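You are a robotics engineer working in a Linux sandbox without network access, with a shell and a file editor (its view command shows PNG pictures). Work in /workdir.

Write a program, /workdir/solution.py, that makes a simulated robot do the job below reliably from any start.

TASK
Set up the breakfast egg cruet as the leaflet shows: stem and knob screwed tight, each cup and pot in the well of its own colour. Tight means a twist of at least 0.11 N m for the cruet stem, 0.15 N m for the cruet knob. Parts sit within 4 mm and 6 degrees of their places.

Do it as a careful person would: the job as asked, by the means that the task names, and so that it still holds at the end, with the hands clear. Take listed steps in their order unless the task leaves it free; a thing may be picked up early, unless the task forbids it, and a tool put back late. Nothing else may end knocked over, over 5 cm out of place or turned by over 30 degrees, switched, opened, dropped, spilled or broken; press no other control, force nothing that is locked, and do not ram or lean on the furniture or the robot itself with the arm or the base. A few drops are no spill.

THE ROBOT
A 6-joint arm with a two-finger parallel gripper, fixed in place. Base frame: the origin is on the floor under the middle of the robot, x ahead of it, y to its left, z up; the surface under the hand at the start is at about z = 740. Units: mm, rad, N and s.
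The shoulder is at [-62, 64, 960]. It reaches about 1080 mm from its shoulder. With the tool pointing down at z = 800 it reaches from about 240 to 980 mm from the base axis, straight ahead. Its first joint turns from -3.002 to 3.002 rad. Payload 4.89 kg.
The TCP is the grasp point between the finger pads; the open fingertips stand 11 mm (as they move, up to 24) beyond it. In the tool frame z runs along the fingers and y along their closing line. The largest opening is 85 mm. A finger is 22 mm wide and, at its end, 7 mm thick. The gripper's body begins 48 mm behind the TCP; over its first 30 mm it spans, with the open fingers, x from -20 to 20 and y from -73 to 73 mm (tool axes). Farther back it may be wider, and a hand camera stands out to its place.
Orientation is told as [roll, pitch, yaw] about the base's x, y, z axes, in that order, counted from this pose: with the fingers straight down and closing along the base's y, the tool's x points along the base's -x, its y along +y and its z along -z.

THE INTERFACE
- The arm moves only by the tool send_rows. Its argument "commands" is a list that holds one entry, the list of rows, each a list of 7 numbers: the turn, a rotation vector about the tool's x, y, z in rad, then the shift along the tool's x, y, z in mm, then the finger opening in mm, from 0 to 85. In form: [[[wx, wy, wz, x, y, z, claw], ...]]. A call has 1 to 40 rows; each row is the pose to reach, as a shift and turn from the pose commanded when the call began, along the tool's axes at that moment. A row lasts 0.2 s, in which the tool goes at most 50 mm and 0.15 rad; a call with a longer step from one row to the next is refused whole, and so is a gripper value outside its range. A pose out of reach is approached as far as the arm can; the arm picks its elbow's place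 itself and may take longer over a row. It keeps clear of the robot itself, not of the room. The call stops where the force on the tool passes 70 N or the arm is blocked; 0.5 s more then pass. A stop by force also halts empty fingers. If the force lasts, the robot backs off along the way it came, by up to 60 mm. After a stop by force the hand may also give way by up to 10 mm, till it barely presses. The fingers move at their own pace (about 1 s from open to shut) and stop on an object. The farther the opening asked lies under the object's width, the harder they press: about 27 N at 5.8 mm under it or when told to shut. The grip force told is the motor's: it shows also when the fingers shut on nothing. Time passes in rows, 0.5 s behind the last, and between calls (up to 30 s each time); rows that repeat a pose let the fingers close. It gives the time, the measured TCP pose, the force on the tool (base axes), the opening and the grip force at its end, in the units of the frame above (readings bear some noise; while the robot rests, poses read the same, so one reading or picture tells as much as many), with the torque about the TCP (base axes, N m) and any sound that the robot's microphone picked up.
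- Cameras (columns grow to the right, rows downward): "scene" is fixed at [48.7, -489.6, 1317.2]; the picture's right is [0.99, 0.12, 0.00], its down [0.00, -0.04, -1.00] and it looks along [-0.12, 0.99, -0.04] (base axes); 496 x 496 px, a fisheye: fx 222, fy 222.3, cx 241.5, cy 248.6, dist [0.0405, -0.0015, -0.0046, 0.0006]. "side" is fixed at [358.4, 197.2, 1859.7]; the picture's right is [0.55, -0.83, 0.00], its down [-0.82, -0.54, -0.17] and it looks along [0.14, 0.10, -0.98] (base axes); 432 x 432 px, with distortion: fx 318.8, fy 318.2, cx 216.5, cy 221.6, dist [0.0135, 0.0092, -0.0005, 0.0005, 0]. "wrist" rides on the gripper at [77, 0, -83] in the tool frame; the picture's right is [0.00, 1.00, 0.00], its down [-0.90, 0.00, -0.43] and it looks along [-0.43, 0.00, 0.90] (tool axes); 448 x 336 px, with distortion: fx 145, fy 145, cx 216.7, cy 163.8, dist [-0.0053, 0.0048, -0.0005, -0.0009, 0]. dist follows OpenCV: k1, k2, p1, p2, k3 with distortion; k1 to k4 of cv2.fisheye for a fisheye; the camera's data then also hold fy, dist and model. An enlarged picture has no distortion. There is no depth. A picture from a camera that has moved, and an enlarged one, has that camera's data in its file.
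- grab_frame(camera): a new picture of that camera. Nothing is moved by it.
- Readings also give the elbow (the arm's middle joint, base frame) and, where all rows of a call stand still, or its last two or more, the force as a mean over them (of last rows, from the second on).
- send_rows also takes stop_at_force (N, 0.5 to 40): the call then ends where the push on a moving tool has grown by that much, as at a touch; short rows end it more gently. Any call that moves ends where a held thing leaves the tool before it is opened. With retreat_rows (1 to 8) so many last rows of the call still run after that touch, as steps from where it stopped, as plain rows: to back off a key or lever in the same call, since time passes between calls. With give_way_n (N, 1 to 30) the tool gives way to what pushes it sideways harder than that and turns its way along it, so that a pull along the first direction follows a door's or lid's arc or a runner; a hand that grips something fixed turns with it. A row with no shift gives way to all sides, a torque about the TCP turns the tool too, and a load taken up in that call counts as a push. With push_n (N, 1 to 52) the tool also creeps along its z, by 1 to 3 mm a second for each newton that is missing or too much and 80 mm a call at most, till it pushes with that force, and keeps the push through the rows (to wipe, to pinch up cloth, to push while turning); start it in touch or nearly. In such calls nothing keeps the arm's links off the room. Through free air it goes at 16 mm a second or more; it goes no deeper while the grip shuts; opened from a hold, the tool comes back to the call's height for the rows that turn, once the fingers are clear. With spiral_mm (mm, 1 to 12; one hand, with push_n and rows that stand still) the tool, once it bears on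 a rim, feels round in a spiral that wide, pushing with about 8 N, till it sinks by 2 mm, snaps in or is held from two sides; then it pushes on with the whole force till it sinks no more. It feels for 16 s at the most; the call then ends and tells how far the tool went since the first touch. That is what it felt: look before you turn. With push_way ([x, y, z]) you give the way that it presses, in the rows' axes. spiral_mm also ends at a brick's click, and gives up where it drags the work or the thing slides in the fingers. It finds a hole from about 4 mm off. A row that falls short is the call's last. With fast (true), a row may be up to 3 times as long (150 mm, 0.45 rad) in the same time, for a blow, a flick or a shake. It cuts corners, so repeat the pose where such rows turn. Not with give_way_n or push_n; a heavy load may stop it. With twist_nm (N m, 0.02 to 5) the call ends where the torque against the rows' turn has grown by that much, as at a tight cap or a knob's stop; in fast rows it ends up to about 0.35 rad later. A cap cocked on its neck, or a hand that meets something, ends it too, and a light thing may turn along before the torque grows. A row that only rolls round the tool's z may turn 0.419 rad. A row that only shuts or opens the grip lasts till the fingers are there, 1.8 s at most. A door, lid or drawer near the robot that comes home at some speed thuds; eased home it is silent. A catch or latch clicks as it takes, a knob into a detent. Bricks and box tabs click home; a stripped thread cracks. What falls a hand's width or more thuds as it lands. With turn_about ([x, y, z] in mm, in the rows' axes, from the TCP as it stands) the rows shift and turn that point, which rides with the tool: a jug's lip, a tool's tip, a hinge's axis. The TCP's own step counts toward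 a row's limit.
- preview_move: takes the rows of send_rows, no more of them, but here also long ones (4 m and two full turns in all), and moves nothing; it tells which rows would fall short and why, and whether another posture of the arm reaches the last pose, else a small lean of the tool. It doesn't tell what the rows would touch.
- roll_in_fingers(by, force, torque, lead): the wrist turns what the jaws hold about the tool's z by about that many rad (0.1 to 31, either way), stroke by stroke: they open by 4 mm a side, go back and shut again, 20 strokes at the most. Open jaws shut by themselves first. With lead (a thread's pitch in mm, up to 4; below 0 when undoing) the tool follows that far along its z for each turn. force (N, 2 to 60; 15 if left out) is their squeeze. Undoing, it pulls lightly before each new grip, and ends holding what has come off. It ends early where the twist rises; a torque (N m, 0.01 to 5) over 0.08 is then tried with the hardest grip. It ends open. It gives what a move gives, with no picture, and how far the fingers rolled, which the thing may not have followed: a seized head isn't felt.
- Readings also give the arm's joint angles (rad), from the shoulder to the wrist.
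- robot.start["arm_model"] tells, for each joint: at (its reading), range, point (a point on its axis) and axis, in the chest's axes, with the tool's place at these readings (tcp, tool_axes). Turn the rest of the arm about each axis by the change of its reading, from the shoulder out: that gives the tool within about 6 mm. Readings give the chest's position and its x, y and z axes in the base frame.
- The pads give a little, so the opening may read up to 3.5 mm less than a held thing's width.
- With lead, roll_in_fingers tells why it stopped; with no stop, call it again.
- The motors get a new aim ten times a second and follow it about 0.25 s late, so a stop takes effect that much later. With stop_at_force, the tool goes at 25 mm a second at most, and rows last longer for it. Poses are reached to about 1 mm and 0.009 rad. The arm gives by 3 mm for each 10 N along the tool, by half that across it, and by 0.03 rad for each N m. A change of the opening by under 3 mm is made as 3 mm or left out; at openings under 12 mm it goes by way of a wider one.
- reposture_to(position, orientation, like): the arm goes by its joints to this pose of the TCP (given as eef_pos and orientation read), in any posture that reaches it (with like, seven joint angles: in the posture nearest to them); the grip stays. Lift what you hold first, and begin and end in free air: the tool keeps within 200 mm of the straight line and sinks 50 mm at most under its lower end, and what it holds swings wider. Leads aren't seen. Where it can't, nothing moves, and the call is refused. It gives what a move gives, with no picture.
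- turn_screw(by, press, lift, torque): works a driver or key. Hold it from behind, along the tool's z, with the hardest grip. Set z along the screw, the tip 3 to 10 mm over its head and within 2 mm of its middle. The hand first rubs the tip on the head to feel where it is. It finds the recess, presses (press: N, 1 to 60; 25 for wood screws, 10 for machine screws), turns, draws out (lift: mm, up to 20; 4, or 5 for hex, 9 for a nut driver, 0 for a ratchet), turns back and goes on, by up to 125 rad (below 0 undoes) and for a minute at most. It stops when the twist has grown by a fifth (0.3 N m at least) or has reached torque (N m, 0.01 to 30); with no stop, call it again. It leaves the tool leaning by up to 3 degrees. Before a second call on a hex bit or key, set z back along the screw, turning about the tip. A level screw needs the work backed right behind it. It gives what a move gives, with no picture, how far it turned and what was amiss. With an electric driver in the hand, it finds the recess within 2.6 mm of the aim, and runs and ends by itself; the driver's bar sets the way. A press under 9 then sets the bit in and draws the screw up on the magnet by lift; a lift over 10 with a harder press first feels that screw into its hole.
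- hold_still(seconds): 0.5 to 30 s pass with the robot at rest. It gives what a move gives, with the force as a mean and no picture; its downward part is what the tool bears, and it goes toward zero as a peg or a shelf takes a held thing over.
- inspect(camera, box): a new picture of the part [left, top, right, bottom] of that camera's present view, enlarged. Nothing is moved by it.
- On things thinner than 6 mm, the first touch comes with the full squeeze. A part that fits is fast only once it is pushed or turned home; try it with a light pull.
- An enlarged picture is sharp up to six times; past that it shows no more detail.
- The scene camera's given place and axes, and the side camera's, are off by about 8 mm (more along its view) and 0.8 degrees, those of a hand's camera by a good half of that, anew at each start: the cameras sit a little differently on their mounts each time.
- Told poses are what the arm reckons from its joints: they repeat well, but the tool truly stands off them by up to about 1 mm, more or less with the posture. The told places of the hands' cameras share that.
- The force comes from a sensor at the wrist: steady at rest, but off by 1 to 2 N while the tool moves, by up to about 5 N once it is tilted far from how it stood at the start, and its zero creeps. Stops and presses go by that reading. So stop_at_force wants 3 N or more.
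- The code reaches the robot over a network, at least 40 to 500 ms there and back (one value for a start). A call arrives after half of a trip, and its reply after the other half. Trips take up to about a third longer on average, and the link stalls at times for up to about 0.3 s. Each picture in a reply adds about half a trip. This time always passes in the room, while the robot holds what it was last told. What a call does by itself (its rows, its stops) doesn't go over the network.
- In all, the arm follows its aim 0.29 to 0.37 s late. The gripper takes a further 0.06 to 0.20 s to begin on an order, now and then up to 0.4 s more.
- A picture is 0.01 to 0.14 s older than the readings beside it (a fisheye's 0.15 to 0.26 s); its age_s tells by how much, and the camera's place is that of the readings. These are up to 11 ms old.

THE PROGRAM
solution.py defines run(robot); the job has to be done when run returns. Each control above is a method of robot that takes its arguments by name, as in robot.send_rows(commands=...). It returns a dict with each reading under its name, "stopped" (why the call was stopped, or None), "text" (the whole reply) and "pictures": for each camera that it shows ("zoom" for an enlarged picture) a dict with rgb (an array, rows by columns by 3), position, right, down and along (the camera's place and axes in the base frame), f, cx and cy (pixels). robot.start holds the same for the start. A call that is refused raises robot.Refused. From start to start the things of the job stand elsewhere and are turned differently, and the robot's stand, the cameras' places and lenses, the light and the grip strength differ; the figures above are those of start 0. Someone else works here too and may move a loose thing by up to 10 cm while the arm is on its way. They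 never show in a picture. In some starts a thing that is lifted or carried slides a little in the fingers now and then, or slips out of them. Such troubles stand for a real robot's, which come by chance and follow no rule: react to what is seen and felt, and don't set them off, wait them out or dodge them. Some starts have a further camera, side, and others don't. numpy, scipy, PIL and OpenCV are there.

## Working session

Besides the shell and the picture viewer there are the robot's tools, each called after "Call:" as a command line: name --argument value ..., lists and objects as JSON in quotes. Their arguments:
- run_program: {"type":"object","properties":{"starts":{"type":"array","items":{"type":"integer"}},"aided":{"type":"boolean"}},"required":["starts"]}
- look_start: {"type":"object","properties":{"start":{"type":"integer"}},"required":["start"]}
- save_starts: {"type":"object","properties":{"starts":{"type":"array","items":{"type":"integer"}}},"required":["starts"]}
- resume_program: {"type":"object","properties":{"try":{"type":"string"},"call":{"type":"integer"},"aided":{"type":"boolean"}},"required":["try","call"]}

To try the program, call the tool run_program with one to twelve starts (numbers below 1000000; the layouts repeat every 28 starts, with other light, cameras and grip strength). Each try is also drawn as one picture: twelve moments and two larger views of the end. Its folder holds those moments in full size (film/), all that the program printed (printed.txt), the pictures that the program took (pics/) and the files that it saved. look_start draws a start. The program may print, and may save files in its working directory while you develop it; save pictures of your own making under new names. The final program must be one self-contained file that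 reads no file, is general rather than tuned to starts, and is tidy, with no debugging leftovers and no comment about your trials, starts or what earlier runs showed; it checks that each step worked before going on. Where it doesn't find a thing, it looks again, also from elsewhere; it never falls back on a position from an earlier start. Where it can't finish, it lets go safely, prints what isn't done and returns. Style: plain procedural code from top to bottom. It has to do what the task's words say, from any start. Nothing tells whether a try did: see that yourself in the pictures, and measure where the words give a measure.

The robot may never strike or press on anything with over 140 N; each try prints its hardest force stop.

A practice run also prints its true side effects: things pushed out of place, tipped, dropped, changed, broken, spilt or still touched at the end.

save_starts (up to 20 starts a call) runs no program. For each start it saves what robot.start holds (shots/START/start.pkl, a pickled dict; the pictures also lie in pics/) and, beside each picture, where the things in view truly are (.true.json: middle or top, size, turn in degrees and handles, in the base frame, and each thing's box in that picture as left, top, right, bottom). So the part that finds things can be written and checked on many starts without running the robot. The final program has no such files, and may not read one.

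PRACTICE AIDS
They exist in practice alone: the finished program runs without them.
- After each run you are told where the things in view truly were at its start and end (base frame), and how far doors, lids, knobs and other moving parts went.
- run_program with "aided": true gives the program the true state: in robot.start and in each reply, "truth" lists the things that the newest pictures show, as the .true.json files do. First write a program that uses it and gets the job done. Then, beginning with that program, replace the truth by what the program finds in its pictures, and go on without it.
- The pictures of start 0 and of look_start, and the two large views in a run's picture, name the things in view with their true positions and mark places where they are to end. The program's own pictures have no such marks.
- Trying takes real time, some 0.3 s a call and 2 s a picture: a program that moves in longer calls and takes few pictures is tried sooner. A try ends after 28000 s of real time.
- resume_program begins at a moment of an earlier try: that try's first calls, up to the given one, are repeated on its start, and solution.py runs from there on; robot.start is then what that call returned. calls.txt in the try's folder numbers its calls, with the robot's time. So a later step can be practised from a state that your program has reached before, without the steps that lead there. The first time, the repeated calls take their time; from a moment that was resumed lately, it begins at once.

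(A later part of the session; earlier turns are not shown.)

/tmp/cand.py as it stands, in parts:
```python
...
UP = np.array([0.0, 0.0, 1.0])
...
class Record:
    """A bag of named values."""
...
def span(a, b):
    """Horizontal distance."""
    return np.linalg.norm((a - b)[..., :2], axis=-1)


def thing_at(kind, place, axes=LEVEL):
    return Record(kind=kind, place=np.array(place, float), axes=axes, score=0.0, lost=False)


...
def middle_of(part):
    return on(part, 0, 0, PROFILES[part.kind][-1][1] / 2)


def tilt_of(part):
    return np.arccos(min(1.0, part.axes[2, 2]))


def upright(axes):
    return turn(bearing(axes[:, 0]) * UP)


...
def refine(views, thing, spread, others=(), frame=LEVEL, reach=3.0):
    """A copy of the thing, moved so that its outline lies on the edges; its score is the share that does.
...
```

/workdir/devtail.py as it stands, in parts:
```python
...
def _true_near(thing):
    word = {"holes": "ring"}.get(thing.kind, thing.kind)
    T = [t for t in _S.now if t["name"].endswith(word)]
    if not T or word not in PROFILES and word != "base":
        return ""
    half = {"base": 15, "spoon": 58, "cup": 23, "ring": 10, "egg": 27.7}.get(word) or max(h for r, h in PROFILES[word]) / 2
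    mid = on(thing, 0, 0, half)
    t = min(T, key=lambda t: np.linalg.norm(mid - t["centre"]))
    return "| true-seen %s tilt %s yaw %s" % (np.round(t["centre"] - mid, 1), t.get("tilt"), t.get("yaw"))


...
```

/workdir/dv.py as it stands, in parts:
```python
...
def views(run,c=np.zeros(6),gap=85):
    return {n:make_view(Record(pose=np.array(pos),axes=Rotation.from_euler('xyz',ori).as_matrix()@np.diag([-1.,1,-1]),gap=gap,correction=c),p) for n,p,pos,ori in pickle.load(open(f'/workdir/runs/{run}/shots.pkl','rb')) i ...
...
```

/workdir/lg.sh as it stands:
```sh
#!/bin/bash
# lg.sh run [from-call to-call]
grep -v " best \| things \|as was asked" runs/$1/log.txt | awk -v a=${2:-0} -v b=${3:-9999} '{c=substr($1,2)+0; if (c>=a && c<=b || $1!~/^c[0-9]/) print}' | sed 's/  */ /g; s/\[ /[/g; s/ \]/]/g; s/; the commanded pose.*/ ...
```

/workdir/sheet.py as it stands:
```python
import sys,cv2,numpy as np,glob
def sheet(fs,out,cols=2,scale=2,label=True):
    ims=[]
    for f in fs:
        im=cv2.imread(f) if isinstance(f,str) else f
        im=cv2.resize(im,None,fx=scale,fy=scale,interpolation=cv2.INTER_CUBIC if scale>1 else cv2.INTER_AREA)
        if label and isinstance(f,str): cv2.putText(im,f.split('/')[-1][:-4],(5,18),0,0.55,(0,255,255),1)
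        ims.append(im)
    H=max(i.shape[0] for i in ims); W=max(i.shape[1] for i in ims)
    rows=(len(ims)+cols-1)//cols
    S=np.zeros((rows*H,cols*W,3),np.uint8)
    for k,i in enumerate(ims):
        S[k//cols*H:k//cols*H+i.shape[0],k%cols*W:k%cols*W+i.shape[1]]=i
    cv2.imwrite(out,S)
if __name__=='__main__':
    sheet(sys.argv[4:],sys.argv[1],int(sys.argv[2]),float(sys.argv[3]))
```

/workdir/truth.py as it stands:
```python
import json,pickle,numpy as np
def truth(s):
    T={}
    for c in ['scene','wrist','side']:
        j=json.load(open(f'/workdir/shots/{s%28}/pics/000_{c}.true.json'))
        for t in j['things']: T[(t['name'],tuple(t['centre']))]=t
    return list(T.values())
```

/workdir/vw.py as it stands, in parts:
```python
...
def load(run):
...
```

```bash
cd /workdir; cat score.py | head -70; ./lg.sh 029_start144 | grep -i "egg" | cut -c1-220
```

```text
"""end errors of aided runs: worst (mm, tilt, yaw) per kind"""
import ast,sys,numpy as np,glob
def wrap(a,p): return (a+p/2)%p-p/2
def score(T):
    b=[t for t in T if t[0]=='cruet base'][0]; a=np.radians(b[3]); R=np.array([[np.cos(a),-np.sin(a),0],[np.sin(a),np.cos(a),0],[0,0,1]])
    W=[(58,-50),(58,50),(-58,50),(-58,-50)]; H=[(34,0),(0,34),(-34,0),(0,-34)]
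    P={'ring':[(0,0,103)],'cup':[(*w,18) for w in W],'egg':[(*w,49) for w in W],'pot':[(116,0,25),(-116,0,25)],'spoon':[(*h,89) for h in H]}
    out={}
    for n,c,tilt,yaw in T:
        k=n.split()[-1]
        if k not in P: continue
        q=(np.array(c)-b[1])@R; p=min(P[k],key=lambda p:np.linalg.norm(q-p)); e=np.linalg.norm(q-p)
        y=wrap(yaw-b[3],90) if k=='ring' else wrap(yaw-b[3]-np.degrees(np.arctan2(p[1],p[0]))-90,360) if k=='spoon' else 0
        out.setdefault(k,[]).append((e,tilt or 0,y))
    bad=any(e>4 or t>6 or abs(y)>6 for v in out.values() for e,t,y in v)
    return ('BAD ' if bad else 'ok  ')+' | '.join('%s%d %.1f t%d'%(k,len(v),max(x[0] for x in v),max(x[1] for x in v))+(' y'+','.join('%d'%round(x[2]) for x in v) if k in('ring','spoon') else '') for k,v in out.items())
if __name__=='__main__':
  for run in sys.argv[1:]:
    for d in sorted(glob.glob(f'/workdir/runs/{run}*')):
        L=open(d+'/truths.txt').readlines()
        if L: print(d.split('/')[-1],score(ast.literal_eval(L[-1].split(' ',1)[1])))
c332 t934 confirm egg <egg [843.7 152.6 740.3] yaw 0.0 s 0.98> [-0.13 0.2 0.26] [0.16 0.29 -0.38] #69 | [0.3 0.4 0] tilt 0 yaw 132.0
c339 t947 closed egg Grip(height=20, width=42, skew=0) 41.50 [0.28 0.8 -0.06 0 0] [-0.1 -0.6 0.3] False 
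c340 t947 taken egg <egg [843.2 153.2 740.3] yaw 0.0 s 0.79> [0.56 -0.15 0] #70 | [0.8 -0.2 0] tilt 0 yaw 132.0
c344 t956 hold egg 41.50 0.95 [0 -0.1 0] 0.93 [0 -0.2 0.5] #71 | [0.4 0.5 -0.5] tilt 0 yaw -168.0
c348 t964 lowered egg 4.17 [-0.06 -0.06 4.17 0 0] [-0.3 -1.1 0.3] 41.50 
c352 t969 seated egg <egg [488.9 200.8 776.9] yaw 37.3 s 0.99> [-0.24 -0.04 0.54] 0.66 #73 | [0.4 1.4 -0.6] tilt 0 yaw -166.0
c354 t975 confirm egg <egg [939.3 146.5 740.3] yaw 0.0 s 0.97> [-0.45 0.56 0.26] [0.17 0.25 -0.34] #74 | [-0.3 0.5 0] tilt 0 yaw 139.0
c357 t982 closed egg Grip(height=20, width=42, skew=0) 41.50 [0.22 0.45 -0.06 0 0] [-0.4 -1.5 0.5] False 
c358 t982 taken egg <egg [939.2 146.7 740.3] yaw 0.0 s 0.81> [0.11 -0.13 0] #75 | [0.8 0.3 0] tilt 1 yaw 139.0
c363 t996 hold egg 40.80 0.61 [0 0 0] 0.81 [0 0.2 1.1] #76 | [-0.6 0.1 -0.9] tilt 5 yaw -67.0
c366 t1003 lowered egg 4.40 [-0.14 0.66 4.4 0 0] [-0.1 -1 0.4] 40.80 
c370 t1008 seated egg <egg [582 272.5 777.6] yaw 37.3 s 0.72> [0.42 1.65 1.28] 2.90 #78 | [-0.5 0.9 -1.3] tilt 8 yaw -67.0
c373 t1016 confirm egg <egg [520 85.5 740.3] yaw 0.0 s 0.98> [-0.1 0.08 0.32] [0.19 0.24 -0.3] #79 | [0 0.5 0] tilt 0 yaw 149.0
c376 t1024 closed egg Grip(height=20, width=42, skew=0) 42.20 [0.17 0.08 -0.02 0 0] [0 -1 0.5] False 
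c377 t1024 taken egg <egg [519.6 85.6 740.3] yaw 0.0 s 0.93> [0.45 -0.12 0] #80 | [0.4 0.4 0] tilt 0 yaw 149.0
c380 t1031 hold egg 42.20 0.70 [0 -0.1 0] 0.90 [0 -0.3 1.2] #81 | [0.6 0.3 -0.3] tilt 0 yaw 172.0
c383 t1038 lowered egg 4.35 [0.26 0.45 4.35 0 0] [0 -1.2 0.1] 42.20 
c387 t1043 seated egg <egg [427.5 280.9 776.7] yaw 37.3 s 0.94> [0.03 0.91 0.38] 0.29 #83 | [0.7 1 -0.4] tilt 0 yaw 173.0
c390 t1053 confirm egg <egg [866.9 26.7 740.3] yaw 0.0 s 0.97> [-0.08 0.54 0.32] [0.16 0.26 -0.35] #84 | [0.1 0.3 0] tilt 0 yaw 33.0
c395 t1063 closed egg Grip(height=20, width=42, skew=0) 41.50 [-0.2 0.07 -0.12 0 0] [-0.2 -1.3 -0.5] False 
c396 t1063 taken egg <egg [866.3 26.8 740.3] yaw 0.0 s 0.82> [0.57 -0.08 0] #85 | [0.7 0.2 0] tilt 0 yaw 33.0
c400 t1073 hold egg 41.50 0.99 [0 0 0] 0.93 [0 0 -0.2] #86 | [-0.1 -0.3 0] tilt 0 yaw -42.0
c405 t1083 lowered egg 4.40 [0.45 1.02 4.4 0 0] [-0.3 -1.5 0.5] 41.50 
c409 t1088 seated egg <egg [521.9 350.5 776.9] yaw 37.3 s 0.99> [0.05 -0.17 0.43] 0.25 #88 | [0.1 -0.6 -0.6] tilt 0 yaw -40.0
c552 t1319 reviewed egg <egg [488.7 201.2 777] yaw 37.2 s 0.77> [-0.21 0.01 0.57] 0.60 #117 | [0.1 1 -0.7] tilt 0 yaw -166.0
c552 t1319 reviewed egg <egg [580.8 271.5 777.6] yaw 37.2 s 0.73> [-0.61 0.39 1.27] 1.63 #118 | [0.5 1.2 -1.3] tilt 8 yaw -67.0
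c552 t1319 reviewed egg <egg [427.7 280.9 776.6] yaw 37.2 s 0.77> [0.37 0.36 0.19] 0.84 #119 | [-0.1 1 -0.3] tilt 0 yaw 173.0
c552 t1319 reviewed egg <egg [522.5 350.6 776.7] yaw 37.2 s 0.82> [0.72 -0.36 0.3] 2.21 #120 | [0 0.3 -0.4] tilt 0 yaw -40.0
```

View /workdir/runs/029_start144/film.png

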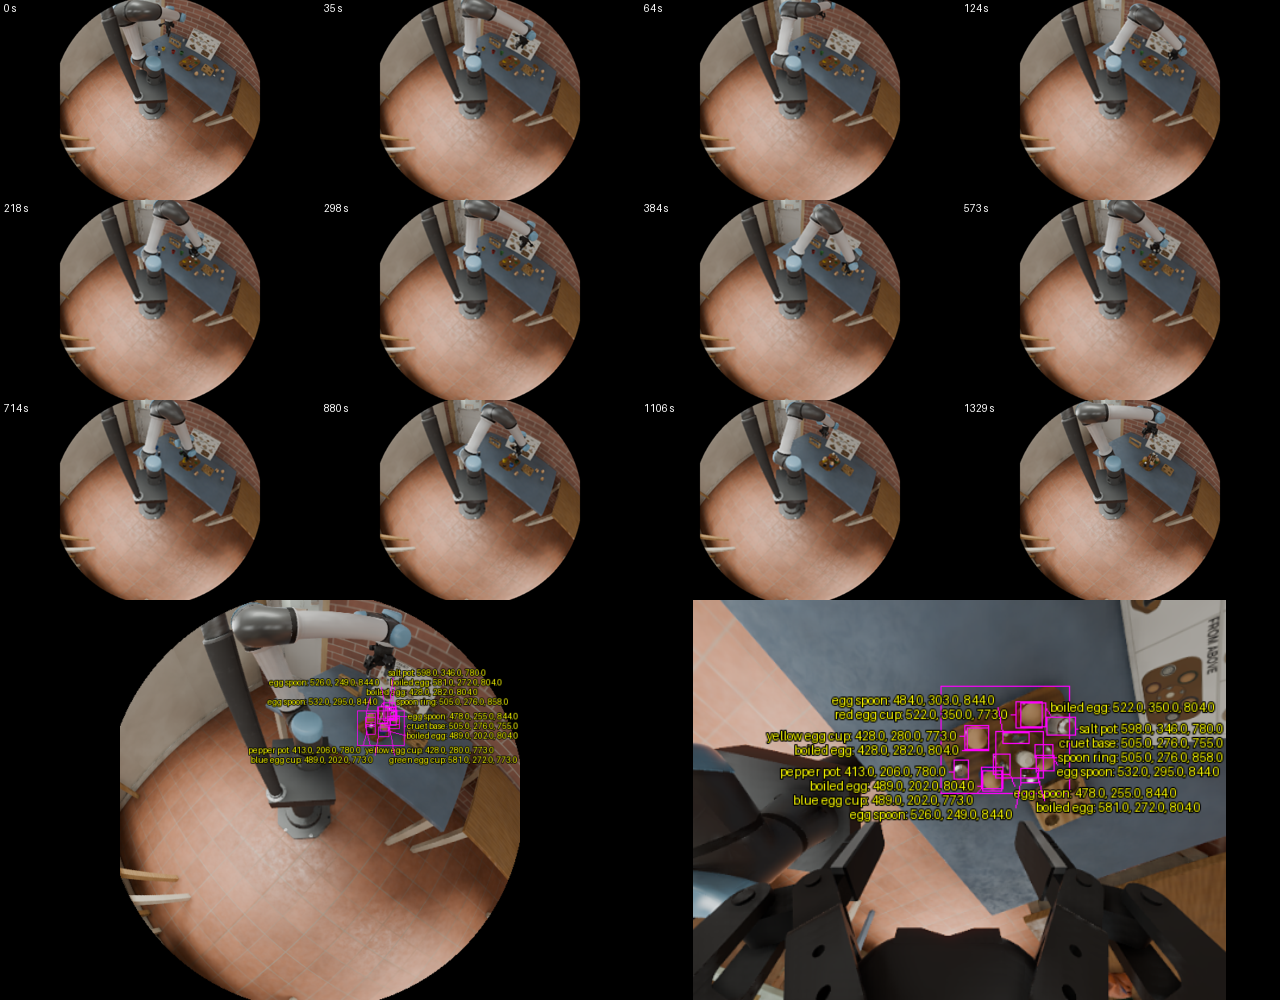

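```bash
cd /workdir; for d in runs/*; do if [ -s $d/truths.txt ]; then grep -H -E "(seated|reviewed) egg" $d/log.txt | grep -E "tilt [0-9]" ; fi; done | sed 's/  */ /g' | awk '{for(i=1;i<=NF;i++) if($i=="tilt") t=$(i+1); print t}' | sort -n | uniq -c; for d in runs/*; do if [ -s $d/truths.txt ]; then grep -H -E "(seated|reviewed|hold|taken) egg" $d/log.txt | grep -E "tilt ([2-9]|[1-9][0-9])" ; fi; done | sed 's/  */ /g; s/runs.//; s/.log.txt//; s/| true-seen/|/' | cut -c1-200 | tail -70
```

```text
    468 0
      5 1
      2 2
      1 3
      1 5
      1 6
      2 8
      2 11
      1 14
      1 21
      2 25
      1 27
      1 34
      1 79
014_start0:c334 t885 seated egg <egg [442.1 250.4 776.9] yaw 126.3 s 0.80> [-1.13 0.31 0.84] 0.97 #50 | [ 0.5 -0.1 -0.6] tilt 2 yaw -35.0
014_start22:c351 t929 seated egg <egg [650.1 346.5 777.3] yaw 43.6 s 0.90> [1.5 0.38 1.1 ] 1.98 #55 | [-1.2 0.3 -1. ] tilt 3 yaw -155.0
017_start29:c311 t834 seated egg <egg [543.8 188.4 776.7] yaw 135.7 s 0.97> [1.12 0.15 0.64] 1.39 #48 | [-0.3 0.1 -0.4] tilt 2 yaw 28.0
017_start30:c318 t866 seated egg <egg [590.3 446.9 775.6] yaw 44.5 s 0.52> [ 0.58 -0.4 -0.71] 0.67 #50 | [-0.3 1.8 0.7] tilt 21 yaw -78.0
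017_start33:c360 t936 seated egg <egg [ 555.2 -222.4 775.9] yaw 90.1 s 0.57> [-0.58 -0.87 -0.15] 2.15 #59 | [-0. 0.7 1.4] tilt 14 yaw -48.0
017_start46:c375 t895 seated egg <egg [537.8 534. 776.4] yaw 33.7 s 0.48> [-0.81 0.09 0.12] 1.03 #66 | [-0.1 -0.6 -0.1] tilt 11 yaw 101.0
017_start50:c302 t825 seated egg <egg [717. 273.8 777.1] yaw 43.7 s 0.47> [ 0.63 -0.96 0.88] 1.74 #48 | [ 0.2 0.4 -0.7] tilt 11 yaw 160.0
020_start63:c822 t2417 hold egg 42.40 0.30 [-0. -0.2 0. ] 0.25 [ 0. -0.2 0.1] #179 | [-0.6 0.8 3.7] tilt 53 yaw 131.0
020_start68:c470 t1158 hold egg 40.80 0.94 [ 0. -0. 0.] 0.88 [ 0. 0. -0.2] #94 | [-0.4 1.5 -0.1] tilt 4 yaw 14.0
020_start68:c480 t1173 seated egg <egg [562.3 233.8 777.2] yaw 47.4 s 0.82> [ 1.49 -1.22 0.87] 3.45 #96 | [ 0.3 1.1 -0.9] tilt 6 yaw 16.0
020_start68:c702 t1621 reviewed egg <egg [561.5 234.4 776.6] yaw 47.2 s 0.70> [ 0.34 -0.66 0.24] 1.20 #142 | [ 0. 0.5 -0.3] tilt 5 yaw 16.0
020_start69:c580 t1525 hold egg 38.90 0.42 [-0. -0.1 0. ] 0.53 [ 0. 0.1 -0.7] SLID #106 | [-0.8 0.6 -0.3] tilt 2 yaw -81.0
020_start76:c570 t1461 hold egg 40.90 0.66 [ 0. -0.1 0. ] 0.64 [-0. -0.1 -0.7] #103 | [-0.1 0.1 -0.8] tilt 99 yaw 133.0
020_start79:c454 t1122 hold egg 40.70 0.80 [0. 0. 0.] 0.74 [ 0. 0. -0.1] #78 | [ 0.2 -0.1 -0. ] tilt 4 yaw 22.0
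020_start79:c464 t1135 seated egg <egg [398.8 293.7 775.2] yaw 65.0 s 0.51> [-0.35 -0.72 -1.15] 1.70 #80 | [ 1.6 -2. 1.1] tilt 25 yaw 21.0
020_start79:c472 t1153 reviewed egg <egg [399.4 293.5 776.4] yaw 65.0 s 0.36> [ 0.21 -0.87 0.07] 0.51 #81 | [ 0.6 -2.3 -0.1] tilt 25 yaw 21.0
020_start79:c562 t1313 hold egg 41.60 0.70 [-0. 0.2 0. ] 0.64 [0. 0.2 0.2] #107 | [-0.4 0.2 0.7] tilt 7 yaw -112.0
023_start108:c426 t1208 hold egg 41.20 0.97 [ 0. -0.1 0. ] 0.90 [-0. -0.1 0.1] #88 | [-0. -0.1 0.7] tilt 2 yaw -73.0
024_start112:c579 t1647 reviewed egg <egg [374.6 344.7 776.8] yaw 126.5 s 0.36> [-0.15 0.46 0.26] 0.31 #138 | [-2.5 0.2 2.5] tilt 79 yaw 67.0
024_start112:c588 t1702 hold egg 42.00 0.94 [0. 0. 0.] 0.88 [-0. 0.1 0.5] #143 | [-0.2 -0.2 -0.5] tilt 3 yaw 143.0
024_start113:c607 t2265 hold egg 42.50 0.62 [0. 0.5 0. ] 0.59 [-0. 0.6 0.1] #129 | [-0.6 -0.5 0.3] tilt 99 yaw -22.0
024_start116:c467 t1380 hold egg 40.30 0.21 [-0. -0. 0.] 0.24 [-0. 0. 6.2] SLID #112 | [2.3 3.2 8.9] tilt 7 yaw -165.0
024_start117:c320 t864 hold egg 42.00 0.66 [-0. 0.1 0. ] 0.69 [-0. 0.2 -0.7] #68 | [-0. 0.4 0.9] tilt 5 yaw 76.0
024_start118:c483 t1247 reviewed egg <egg [584.3 253.2 776.4] yaw 134.1 s 0.32> [-0.15 0.27 -0.09] 0.17 #113 | [ 2.8 -0.2 -1.1] tilt 34 yaw 163.0
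024_start118:c493 t1304 hold egg 42.10 0.44 [ 0. -0.2 0. ] 0.54 [0. 0.2 1.9] #118 | [ 0.4 1.1 -0.2] tilt 5 yaw 96.0
024_start118:c948 t2421 reviewed egg <egg [585. 253.3 776.5] yaw 134.1 s 0.10> [0.41 0.31 0.04] 0.32 #239 | [21.9 12.6 0.8] tilt 27 yaw 130.0
029_start138:c389 t1270 hold egg 42.10 0.69 [0. 0.4 0. ] 0.64 [-0. 0.4 -0.1] #81 | [ 0.7 -0.3 0.5] tilt 100 yaw -75.0
029_start138:c413 t1354 hold egg 41.00 0.34 [-0. -0.2 0. ] 0.64 [ 0. 0.3 -1.8] #86 | [-0.6 -0.2 0.2] tilt 5 yaw 78.0
029_start143:c298 t899 hold egg 42.00 0.84 [0. 0.2 0. ] 0.79 [ 0. 0.2 -0.1] #64 | [ 0. -0. -0.7] tilt 94 yaw 64.0
029_start143:c322 t972 hold egg 41.20 0.82 [-0. 0.2 0. ] 0.90 [0. 0.3 0.5] #69 | [ 0.2 -0.2 -0.4] tilt 2 yaw 134.0
029_start143:c346 t1034 hold egg 42.00 0.71 [-0. 0.1 0. ] 0.71 [-0. -0. -0.8] #75 | [-0.6 1. -0.5] tilt 4 yaw -137.0
029_start143:c366 t1070 hold egg 42.00 0.73 [ 0. -0. 0.] 0.72 [-0. 0. -0.4] #80 | [ 1. 0.3 -0.2] tilt 4 yaw -56.0
029_start144:c363 t996 hold egg 40.80 0.61 [0. 0. 0.] 0.81 [0. 0.2 1.1] #76 | [-0.6 0.1 -0.9] tilt 5 yaw -67.0
029_start144:c370 t1008 seated egg <egg [582. 272.5 777.6] yaw 37.3 s 0.72> [0.42 1.65 1.28] 2.90 #78 | [-0.5 0.9 -1.3] tilt 8 yaw -67.0
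029_start144:c552 t1319 reviewed egg <egg [580.8 271.5 777.6] yaw 37.2 s 0.73> [-0.61 0.39 1.27] 1.63 #118 | [ 0.5 1.2 -1.3] tilt 8 yaw -67.0
```

```bash
cd /workdir; cat src/b_vision.py; cat eggs.py | head -60; cat vw2.py
```

```text
# ---------------------------------------------------------------- geometry

def unit(v):
    return v / np.maximum(np.linalg.norm(v, axis=-1, keepdims=True), 1e-9)


def turn(rotvec):
    return Rotation.from_rotvec(rotvec).as_matrix()


def heading(angle):
    return np.stack([np.cos(angle), np.sin(angle), np.zeros_like(angle, dtype=float)], -1)


def bearing(v):
    return np.arctan2(v[..., 1], v[..., 0])


def wrap(angle, period=2 * np.pi):
    return (angle + period / 2) % period - period / 2


def span(a, b):
    """Horizontal distance."""
    return np.linalg.norm((a - b)[..., :2], axis=-1)


def thing_at(kind, place, axes=LEVEL):
    return Record(kind=kind, place=np.array(place, float), axes=axes, score=0.0, lost=False)


def others(job, *spared):
    """The things whose places are known, without the spared ones."""
    return [thing for thing in job.things if thing not in spared and not thing.lost]


def on(thing, x, y, z):
    """A point of the thing's own frame."""
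    return thing.place + thing.axes @ np.array([x, y, z], float)


def middle_of(part):
    return on(part, 0, 0, PROFILES[part.kind][-1][1] / 2)


def tilt_of(part):
    return np.arccos(min(1.0, part.axes[2, 2]))


def upright(axes):
    return turn(bearing(axes[:, 0]) * UP)


def foot_height(kind, tilt):
    """How high the middle of its foot is when a part rests on a level top at this tilt."""
    radii, heights = np.array(PROFILES[kind]).T
    return (radii * abs(np.sin(tilt)) - heights * np.cos(tilt)).max()


def grid(centre, radius, step):
    """Level points round a centre."""
    ticks = np.arange(-(radius // step), radius // step + 1) * step
    x, y = [m.ravel() for m in np.meshgrid(ticks, ticks)]
    return centre + np.column_stack([x, y, 0 * x])[np.hypot(x, y) <= radius]


# ---------------------------------------------------------------- outlines
# An outline is an array of rows (point, tangent) in a thing's own frame.

def circle(centre, radius, spacing):
    out = heading(np.linspace(0, 2 * np.pi, max(12, int(2 * np.pi * radius / spacing)), endpoint=False))
    return np.hstack([np.asarray(centre, float) + radius * out, np.cross(UP, out)])


def rims_of(kind):
    """Points round the corners of a part's profile and round a spoon's bowl, in the part's own frame."""
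    rims = [circle([0, 0, h], r, 99)[:, :3] for r, h in PROFILES[kind][1:-1]]
    return np.vstack(rims + [[(-11, 0, 100), (0, 0, 116), (11, 0, 100)]] * (kind == "spoon"))


def polygon(corners, spacing):
    corners = np.array(corners, float)
    runs = np.roll(corners, -1, 0) - corners
    ends = np.cumsum(np.linalg.norm(runs, axis=1))
    marks = np.arange(spacing / 2, ends[-1], spacing)
    side = np.searchsorted(ends, marks)
    tangents = unit(runs[side])
    return np.hstack([corners[side] + runs[side] - (ends[side] - marks)[:, None] * tangents, tangents])


def slab(half_x, half_y, corner, height, spacing):
    """The top edge of a board with round corners."""
    out = heading(np.add.outer(np.arange(4) * np.pi / 2, np.linspace(0.01, 1.56, 7)).ravel())
    return polygon(np.sign(out) * [half_x - corner, half_y - corner, 0] + corner * out + height * UP, spacing)


def hidden_by(profile, points, eye):
    """Which points a body of revolution, standing at the origin, hides from the eye."""
    radii, heights = np.array(profile[1:-1], float).T
    trail = points[:, None] + unit(eye - points)[:, None] * np.geomspace(1.5, 150, 40)[:, None]
    room = np.interp(trail[..., 2], heights + 1e-3 * np.arange(len(heights)), radii, left=-1, right=-1)
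    return (np.hypot(trail[..., 0], trail[..., 1]) < room - 0.35).any(1)


def revolved(profile, eye, spacing):
    """The silhouette and the creases of a body of revolution that stands at the origin."""
    corners = np.array(profile, float)
    runs = np.diff(corners, axis=0)
    normals = unit(runs[:, ::-1] * [1, -1])
    distance = max(np.hypot(eye[0], eye[1]), 1e-6)
    rows = []
    for start, run, (nr, nz) in zip(corners, runs, normals):
        cosine = (nr * start[0] + nz * (start[1] - eye[2])) / (nr * distance) if nr > 1e-6 else 2
        if abs(cosine) < 1:
            count = max(1, int(np.linalg.norm(run) / spacing))
            along = start + (np.arange(count)[:, None] + 0.5) / count * run
            for out in heading(bearing(eye) + np.arccos(cosine) * np.array([1, -1])):
                tangent = np.tile(unit(run[0] * out + run[1] * UP), (count, 1))
                rows.append(np.hstack([along[:, :1] * out + along[:, 1:] * UP, tangent]))
    for (radius, height), below, above in zip(corners[1:-1], normals[:-1], normals[1:]):
        ring = circle([0, 0, height], radius, spacing)
        out = np.cross(ring[:, 3:], UP)
        faces = [((eye - ring[:, :3]) * (n[0] * out + n[1] * UP)).sum(1) > 0 for n in (below, above)]
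        convex = below[0] * above[1] - below[1] * above[0] > 0
        sharp = below @ above < 0.85
        rows.append(ring[(faces[0] & faces[1] & sharp) | ((faces[0] ^ faces[1]) & convex)])
    return np.vstack(rows)


def bowl(eye, spacing):
    """The rim of a spoon's bowl, which is half an ellipsoid, and the silhouette of its back."""
    middle, size = np.array([0, -2.5, 100]), np.array([11, 5, 16])
    ring = heading(np.linspace(0, 2 * np.pi, 32, endpoint=False))[:, :2]
    across = np.linalg.svd([(eye - middle) / size])[2][1:]
    back = polygon(middle + size * (ring @ across), spacing)
    return np.vstack([polygon(middle + size * (ring @ LEVEL[::2]), spacing), back[back[:, 1] > -1]])


def outline_of(kind, eye, spacing):
    """The edges of a thing that an eye at this place of the thing's frame can see."""
    wells = [circle([*at, DECK], 24.6, spacing) for at in CUP_WELLS]
    wells += [circle([*at, DECK], 22.6, spacing) for at in POT_WELLS]
    if kind == "wells":
        return np.vstack(wells)
    if kind == "base":
        return np.vstack(wells + [slab(145, 85, 46, DECK, 2 * spacing)])
    if kind == "tray":
        dents = [circle([x, y, 18], 20, spacing) for x in (-38, 38) for y in (-38, 38)]
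        return np.vstack(dents + [slab(70, 70, 16, 18, spacing)])
    if kind == "rack":
        foot = slab(105, 30, 1, 4, spacing)
        return np.vstack([slab(105, 15.5, 1, 84, spacing), foot[(foot[:, 1] * eye[1] > 0) | (abs(eye[1]) < 0.3 * eye[2])]])
    if kind == "leaflet":
        return polygon([(0, -211, 0), (0, 211, 0), (146, 211, 263), (146, -211, 263)], spacing)
    if kind == "holes":
        rows = np.vstack([circle([*at, 8], 4.6, spacing / 2) for at in RING_HOLES] + [circle([0, 0, 8], 43, spacing)])
        return rows[~hidden_by(PROFILES["ring"], rows[:, :3], eye)]
    if kind == "head":
        rows = outline_of("spoon", eye, spacing)
        return rows[rows[:, 2] > 69]
    rows = revolved(PROFILES[kind], eye, spacing)
    if kind == "cup" and eye[2] > 46:
        rows = np.vstack([rows, circle([0, 0, 46], 22.5, spacing)])
    if kind == "spoon":
        rows = np.vstack([rows, bowl(eye, spacing)])
    return rows[~hidden_by(PROFILES[kind], rows[:, :3], eye)]


@lru_cache(maxsize=4000)
def rough_outline(kind, way):
    """About sixty outline points, as seen from a direction."""
    rows = outline_of(kind, 350 * unit(np.array(way, float)), 2.0)
    return rows[::max(1, len(rows) // (60 if kind in PROFILES else 120))].astype(np.float32)


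# ---------------------------------------------------------------- pictures

def mount(view, correction):
    """Puts the view's camera at its told place, corrected by (shift, turn) in its own axes."""
    view.eye = view.told_eye + view.told_axes @ correction[:3]
    view.axes = view.told_axes @ turn(correction[3:])
    return view


def project(view, points):
    q = (points - view.eye) @ view.axes
    return q[..., :2] / np.maximum(q[..., 2:], 1.0) * view.f + view.centre


def flatten(view, points, tangents):
    """Picture places of outline points, and the outline's unit normals there."""
    uv = project(view, points)
    return uv, unit(project(view, points + 0.2 * tangents) - uv)[:, ::-1] * [1, -1]


def sample(image, uv):
    flat = uv.reshape(-1, 2).astype(np.float32)
    count = len(flat)
    flat = np.concatenate([flat, np.zeros((1024 - count % 1024, 2), np.float32)]).reshape(-1, 1024, 2)
    values = cv2.remap(image, flat, None, cv2.INTER_LINEAR)
    return values.reshape(-1, *image.shape[2:])[:count].reshape(uv.shape[:-1] + image.shape[2:])


def shows(view, points):
    """Which points are in the picture and not behind a finger."""
    return sample(view.free, project(view, points)) > 250


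def edge_map(view, blur):
    """Per pixel: (cos, sin) of twice an edge's direction, times its clearness, and 1 where the view is free."""
    image = cv2.GaussianBlur(view.rgb.astype(np.float32), (0, 0), blur)
    dx, dy = cv2.Sobel(image, -1, 1, 0) / 8, cv2.Sobel(image, -1, 0, 1) / 8
    xx, xy, yy = (dx * dx).sum(2), (dx * dy).sum(2), (dy * dy).sum(2)
    level = xx + yy + 20 * np.percentile(xx + yy, 25) + (0.015 * image.mean() / blur) ** 2 * 3
    free = (view.free > 250).astype(np.float32)
    return np.dstack([(xx - yy) / level * free, 2 * xy / level * free, free])


def match(view, edges, kind, places, axes):
    """For each place: how well the thing's outline lies on edges (-1 to 1), and the share of it in view."""
    scores, shares = np.zeros(len(places)), np.zeros(len(places))
    ways = np.rint(unit(view.eye - places) @ axes * 5).astype(int)
    codes = (ways + 5) @ [121, 11, 1]
    size = np.array(view.free.shape[::-1]) / 2
    codes[(np.abs(project(view, places) - size) > size * (1.2 if kind in PROFILES else 2)).any(1)] = -1
    for code in np.unique(codes[codes >= 0]):
        group = np.flatnonzero(codes == code)
        rows = rough_outline(kind, tuple(ways[group[0]]))
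        points, tangents = rows[:, :3] @ axes.T, rows[:, 3:] @ axes.T
        nx, ny = flatten(view, places[group].mean(0) + points, tangents)[1].T.astype(np.float32)
        q = ((places[group] - view.eye) @ view.axes).astype(np.float32)[:, None] + (points @ view.axes).astype(np.float32)
        found = sample(edges, q[..., :2] * (view.f / np.maximum(q[..., 2:], 1.0)) + view.centre.astype(np.float32))
        seen = found[..., 2].sum(1)
        scores[group] = (found[..., 0] @ (nx * nx - ny * ny) + found[..., 1] @ (2 * nx * ny)) / np.maximum(seen, 1)
        shares[group] = seen / len(rows)
    return scores, shares


def visible_outline(view, thing, others):
    """Points and tangents of the thing's outline that neither the fingers nor other parts hide."""
    eye = (view.eye - thing.place) @ thing.axes
    rows = outline_of(thing.kind, eye, max(1.0, 3 * np.linalg.norm(eye) / view.f))
    points, tangents = thing.place + rows[:, :3] @ thing.axes.T, rows[:, 3:] @ thing.axes.T
    keep = shows(view, points)
    for other in others:
        if other.kind in PROFILES and 0 < np.linalg.norm(other.place - thing.place) < 250:
            local, eye = (points - other.place) @ other.axes, (view.eye - other.place) @ other.axes
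            keep &= ~hidden_by([(r + 1, h) for r, h in PROFILES[other.kind]], local, eye)
    return points[keep], tangents[keep]


def share_shown(view, thing, others):
    """How much of the thing's outline the view shows."""
    points = visible_outline(view, thing, others)[0]
    eye = (view.eye - thing.place) @ thing.axes
    return len(points) / max(1, len(outline_of(thing.kind, eye, max(1.0, 3 * np.linalg.norm(eye) / view.f))))


def nearest_edges(view, uv, normals, reach):
    """Signed distance (pixels) along each normal to the best edge nearby, and that edge's weight."""
    image = cv2.GaussianBlur(view.rgb.astype(np.float32), (0, 0), 0.9)
    steps = np.arange(-np.ceil(reach) - 2, np.ceil(reach) + 2.1, 0.25)
    along = normals[:, ::-1] * [1, -1]
    lines = sum(sample(image, (uv + k * along)[:, None] + steps[:, None] * normals[:, None]) for k in (-1, 0, 1)) / 3
    slopes, steps = np.linalg.norm(lines[:, 4:] - lines[:, :-4], axis=2), steps[2:-2]
    peaks = (slopes >= np.roll(slopes, 1, 1)) & (slopes >= np.roll(slopes, -1, 1)) & (np.abs(steps) <= reach)
    merit = peaks * np.sqrt(slopes) * np.exp(-(steps / reach) ** 2)
    best = merit.argmax(1)
    top = slopes[np.arange(len(uv)), best] * (merit.max(1) > 0)
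    crest = np.clip(slopes - 0.7 * top[:, None], 0, None) * (np.abs(steps - steps[best, None]) < 1.3)
    return crest @ steps / (crest.sum(1) + 1e-9), top ** 2 / (top ** 2 + (0.04 * image.mean() + 1) ** 2)


def refine(views, thing, spread, others=(), frame=LEVEL, reach=3.0):
    """A copy of the thing, moved so that its outline lies on the edges; its score is the share that does.

    The spread is the room to move: shifts along the frame's axes, then turns about them.
    """
    thing = Record(**vars(thing))
    spread, moved = np.array(spread, float), np.zeros(6)
    for shrink in (1.0, 0.7, 0.5, 0.35, 0.25):
        slopes, offsets, weights, widths = [], [], [], []
        for view in views:
            points, tangents = visible_outline(view, thing, others)
            if len(points) < 8:
                continue
            uv, normals = flatten(view, points, tangents)
            pixels = max(2.0, shrink * reach * view.f / np.linalg.norm(thing.place - view.eye))
            offset, weight = nearest_edges(view, uv, normals, pixels)
            motions = list(frame.T) + [np.cross(axis, points - thing.place) for axis in frame.T]
            slopes.append(np.column_stack([((project(view, points + 1e-3 * m) - uv) * normals).sum(1) * 1e3
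                                           for m in motions]) * spread)
            offsets.append(offset)
            weights.append(weight)
            widths.append(np.full(len(uv), pixels / 3))
        if not slopes:
            thing.score = 0.0
            return thing
        slopes, offsets, weights, widths = map(np.concatenate, (slopes, offsets, weights, widths))
        step = np.zeros(6)
        for _ in range(6):
            trust = weights / (1 + ((offsets - slopes @ step) / widths) ** 2) ** 2 * 0.3
            step = np.linalg.solve(slopes.T * trust @ slopes + np.eye(6), slopes.T * trust @ offsets - moved)
        moved += step
        thing.place = thing.place + frame @ (step * spread)[:3]
        thing.axes = turn(frame @ (step * spread)[3:]) @ thing.axes
    thing.score = np.mean(weights * (np.abs(offsets - slopes @ step) < 1.2))
    return thing
import ast,sys,numpy as np,re
for run in sys.argv[1:]:
    calls={}
    for l in open(f'runs/{run}/full.txt'):
        m=re.match(r'(\d+) (\w+).*?time_s: ([\d.]+) \| eef_pos: (\[.*?\]) \| orientation: (\[.*?\]).*finger_gap: ([\d.]+) \| gripper_force: ([\d.]+)',l)
        if m: calls[int(m[1])]=(m[2],m[4],m[5],m[6],m[7])
    last=[]
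    for l in open(f'runs/{run}/truths.txt'):
        n,rest=l.split(' ',1); T=ast.literal_eval(rest)
        E=[(x[1],x[2]) for x in T if x[0]=='boiled egg']
        t=sorted(e[1] or 0 for e in E)
        if len(t)==4 and t!=last: print(run,n,E,calls.get(int(n))); last=t
from vw import *
# vw2.py scale cols run:k,k ...  (overlay drawn thin)
sc=float(sys.argv[1]); cols=int(sys.argv[2]); ims=[]
for a in sys.argv[3:]:
    run,ks=a.split(':'); L=load(run)
    for k in ks.split(','):
        r=L[int(k)]; v=r.view
        uv=project(v,visible_outline(v,r.thing,())[0]); c=(uv.min(0)+uv.max(0))/2; h=max(np.ptp(uv,axis=0).max()/2+12,40)
        z=sc/(2*h); M=np.array([[-z,0,sc/2+z*c[0]],[0,-z,sc/2+z*c[1]]])
        im=cv2.warpAffine(v.rgb[...,::-1].copy(),M,(int(sc),int(sc)),flags=cv2.INTER_CUBIC)
        for u in (uv@M[:,:2].T+M[:,2])[::2]: cv2.circle(im,tuple((u*16).astype(int).tolist()),12,(0,255,0),-1,cv2.LINE_AA,4)
        cv2.putText(im,'%s #%s %s'%(run[9:],k,r.what),(4,14),0,.5,(0,255,255),1); ims.append(im)
sheet(ims,'v/a.png',cols,1)
```

```bash
cd /workdir; cat vw.py | head -40; cat dv.py | head -30; nproc; python3 vw2.py 420 3 029_start144:75,76,78,118,73,117
```

```text
from dv import *
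def load(run):
    out={}
    with open(f'/workdir/runs/{run}/views.pkl','rb') as f:
        while True:
            try: k,args,v,t,things,pose,gap,tr=pickle.load(f)
            except Exception: break
            v=Record(**v); v.rgb=cv2.imdecode(v.rgb,-1); v.free=cv2.imdecode(v.free,-1)
            out[k]=Record(k=k,what=args[0],name=args[1],view=v,thing=Record(lost=False,**t),things=[Record(**{"lost":False,**x}) for x in things],pose=pose,gap=gap,truth=tr)
    return out
if __name__=='__main__':
    ims=[]
    for a in sys.argv[1:]:
        run,ks=a.split(':'); L=load(run)
        for k in ks.split(','):
            r=L[int(k)]; im=draw(r.view,[r.thing],1,flip=True); cv2.putText(im,'%s #%s %s'%(run[4:],k,r.what),(4,14),0,.5,(0,255,255),1); ims.append(im)
    sheet(ims,'v/a.png',min(4,len(ims)),.85 if len(ims)>3 else 1)
import glob,pickle,json,time,sys
src=''.join(open(f).read() for f in sorted(glob.glob('/workdir/src/*.py')))
def note(*a,**k): pass
exec(compile(src,'solution_src','exec'))
from truth import truth
from sheet import sheet
np.set_printoptions(suppress=True,linewidth=200,precision=2)
def draw(view,things,scale=2,col=(0,255,0),im=None,others=(),flip=False):
    if im is None: im=cv2.resize(view.rgb[...,::-1],None,fx=scale,fy=scale,interpolation=cv2.INTER_CUBIC)
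    for t in things:
        for u in (project(view,visible_outline(view,t,others)[0])+.5)*scale-.5:
            if abs(u).max()<5000: cv2.circle(im,tuple((u*16).astype(int).tolist()),10,col,-1,cv2.LINE_AA,4)
    return im[::-1,::-1].copy() if flip else im
def shots(run): return {n:p for n,p,*_ in pickle.load(open(f'/workdir/runs/{run}/shots.pkl','rb'))}
def views(run,c=np.zeros(6),gap=85):
    return {n:make_view(Record(pose=np.array(pos),axes=Rotation.from_euler('xyz',ori).as_matrix()@np.diag([-1.,1,-1]),gap=gap,correction=c),p) for n,p,pos,ori in pickle.load(open(f'/workdir/runs/{run}/shots.pkl','rb')) if n!='grip'}
def ortho(v,thing,z,half,px=3):
    x,y=np.meshgrid(np.arange(-half[0],half[0],1/px),np.arange(half[1],-half[1],-1/px))
    P=thing.place+np.dstack([x,y,0*x+z])@thing.axes.T
    return sample(v.rgb,project(v,P))[...,::-1].copy()
def survey_run(s): return sorted(glob.glob(f'/workdir/runs/01[012]_start{s}'))[-1].split('/')[-1]
def pic(run,k,c=np.zeros(6)):
    f=f'/workdir/runs/{run}/pics/{k:03d}_zoom'
    p=json.load(open(f+'.json')); p['rgb']=cv2.imread(f+'.png')[...,::-1].copy()
    left,_,right=np.linalg.svd(np.column_stack([p["right"],p["down"],p["along"]]))
    v=Record(rgb=p['rgb'],f=float(p['f']),centre=np.array([p['cx'],p['cy']],float),told_eye=np.array(p['position'],float),told_axes=left@right)
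    v.free=np.zeros(v.rgb.shape[:2],np.uint8); v.free[3:-3,3:-3]=255
    return mount(v,c)
2
```

View /workdir/v/a.png

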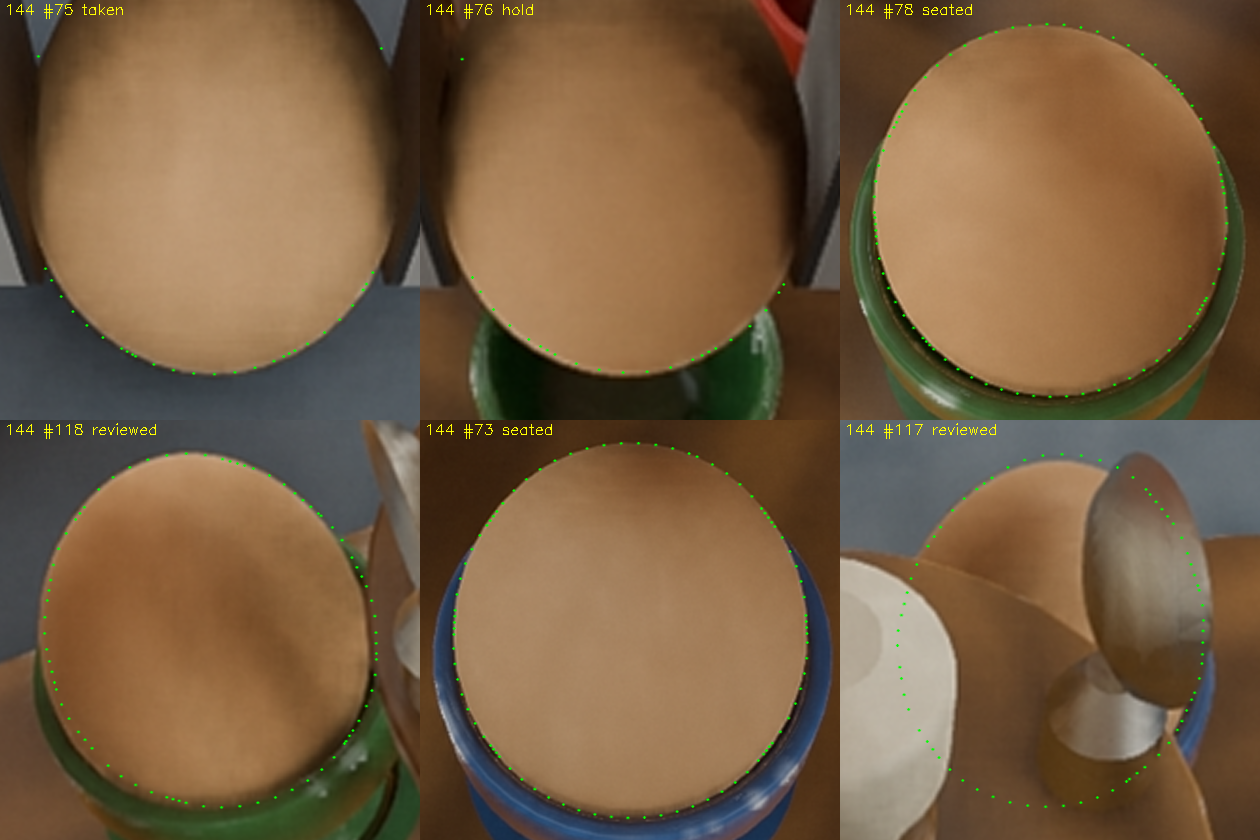

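```bash
cd /workdir; export OMP_NUM_THREADS=1 OPENBLAS_NUM_THREADS=1; cat > t40.py <<'EOF'
from vw import *
import os
data=[]
for d in sorted(glob.glob('runs/*')):
    run=d.split('/')[-1]
    if int(run[:3])<17 or not os.path.exists(d+'/views.pkl') or not os.path.getsize(d+'/truths.txt'): continue
    try: L=load(run)
    except Exception as e: print(run,e); continue
    for r in L.values():
        if r.what in('seated','reviewed') and r.thing.kind=='egg' and r.truth:
            T=[t for t in r.truth if t['name']=='boiled egg']
            if not T: continue
            t=min(T,key=lambda t:np.linalg.norm(middle_of(r.thing)-t['centre']))
            if np.linalg.norm(middle_of(r.thing)-t['centre'])>6: continue
            data.append((run,r.k,r.what,vars(r.view),vars(r.thing),[vars(x) for x in r.things],t.get('tilt') or 0))
pickle.dump(data,open('/tmp/eggdata.pkl','wb')); print(len(data))
EOF
time python3 t40.py; cat > t41.py <<'EOF'
from dv import *
data=pickle.load(open('/tmp/eggdata.pkl','rb'))
def fits(v,th,oth):
    mid=middle_of(th); base=thing_at('egg',mid-27.75*UP,upright(th.axes))
    a=refine([v],base,[1.5,1.5,1.5,.03,.03,0],oth)
    b=refine([v],base,[4,4,1.5,.15,.15,0],oth)
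    c=refine([v],b,[4,4,1.5,.15,.15,0],oth,reach=2.0)
    return a,b,c
rows=[]
for run,k,what,v,th,things,tilt in data:
    if what!='seated' and tilt==0: continue
    v=Record(**v); th=Record(**th); oth=[Record(**x) for x in things]; oth=[o for o in oth if not(o.kind=='egg' and span(o.place,th.place)<15)]
    F=fits(v,th,oth); rows.append([tilt]+[x for f in F for x in(np.degrees(tilt_of(f)),f.score)])
    if tilt>1 or rows[-1][5]>3.5: print(run,k,what,np.array(rows[-1]))
R=np.array(rows); Z=R[R[:,0]==0]; print(len(Z)); print(np.percentile(Z,[1,5,50,90,99,100],axis=0))
EOF
time python3 t41.py
```

```text
475
017_start29 48 seated [2.   1.46 0.97 2.93 0.97 3.23 0.97]
017_start30 50 seated [21.    0.95  0.53  8.67  0.59 12.79  0.63]
017_start33 59 seated [14.    2.36  0.61 13.    0.93 13.16  0.93]
017_start36 54 seated [0.   0.93 0.86 3.61 0.99 4.67 0.97]
017_start39 42 seated [0.   0.96 0.85 3.8  0.98 4.69 0.96]
017_start46 66 seated [11.    1.18  0.51  9.98  0.9  10.09  0.95]
017_start50 48 seated [11.    2.47  0.48 10.31  0.93 10.55  0.93]
020_start68 96 seated [6.   3.28 0.81 6.43 0.95 7.03 0.95]
020_start68 142 reviewed [5.   0.28 0.69 5.85 0.93 7.36 0.92]
020_start69 108 seated [0.   2.   0.66 7.11 0.67 7.21 0.75]
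020_start69 119 seated [0.   2.45 0.57 6.92 0.71 7.15 0.73]
020_start77 108 seated [0.   0.43 0.93 2.73 0.88 3.64 0.87]
020_start79 80 seated [25.    0.67  0.47  6.63  0.51  7.5   0.52]
020_start79 81 reviewed [25.    0.1   0.52  1.82  0.53  6.29  0.83]
023_start103 56 seated [0.   1.05 0.91 3.   0.99 3.65 0.92]
023_start108 90 seated [0.   1.12 0.96 3.69 0.99 4.26 0.99]
023_start111 55 seated [0.   0.83 0.81 4.44 0.98 5.63 0.94]
023_start111 65 seated [0.   0.75 0.81 4.47 0.92 5.4  0.91]
023_start94 74 seated [0.   0.52 0.98 2.23 0.98 3.57 0.94]
024_start112 138 reviewed [79.    0.25  0.43  0.78  0.43  0.8   0.43]
024_start118 113 reviewed [34.    0.12  0.31  1.75  0.28  2.05  0.27]
024_start118 131 seated [0.   0.48 0.91 3.44 0.97 4.41 0.97]
024_start120 142 seated [0.   0.84 0.85 3.75 0.99 4.82 0.97]
029_start136 108 seated [0.   0.93 0.78 4.78 0.92 5.61 0.91]
029_start139 85 seated [0.   0.84 0.81 4.16 0.92 4.76 0.92]
029_start139 95 seated [0.   0.76 0.95 4.15 0.97 5.58 0.95]
029_start143 49 seated [0.   2.81 0.8  3.88 0.81 4.24 0.84]
029_start144 78 seated [8.   3.03 0.7  7.91 0.98 8.24 0.98]
029_start144 118 reviewed [8.   0.57 0.61 6.02 0.91 6.93 0.96]
201
[[0.   0.09 0.78 0.2  0.81 0.19 0.81]
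 [0.   0.18 0.84 0.36 0.85 0.31 0.86]
 [0.   0.45 0.95 0.98 0.96 1.02 0.95]
 [0.   0.88 0.99 2.44 0.99 3.03 0.99]
 [0.   2.   0.99 4.78 0.99 5.63 0.99]
 [0.   2.81 0.99 7.11 0.99 7.21 0.99]]
real	0m38.351s
user	0m35.437s
sys	0m2.266s

real	0m24.057s
user	0m23.765s
sys	0m0.203s
```

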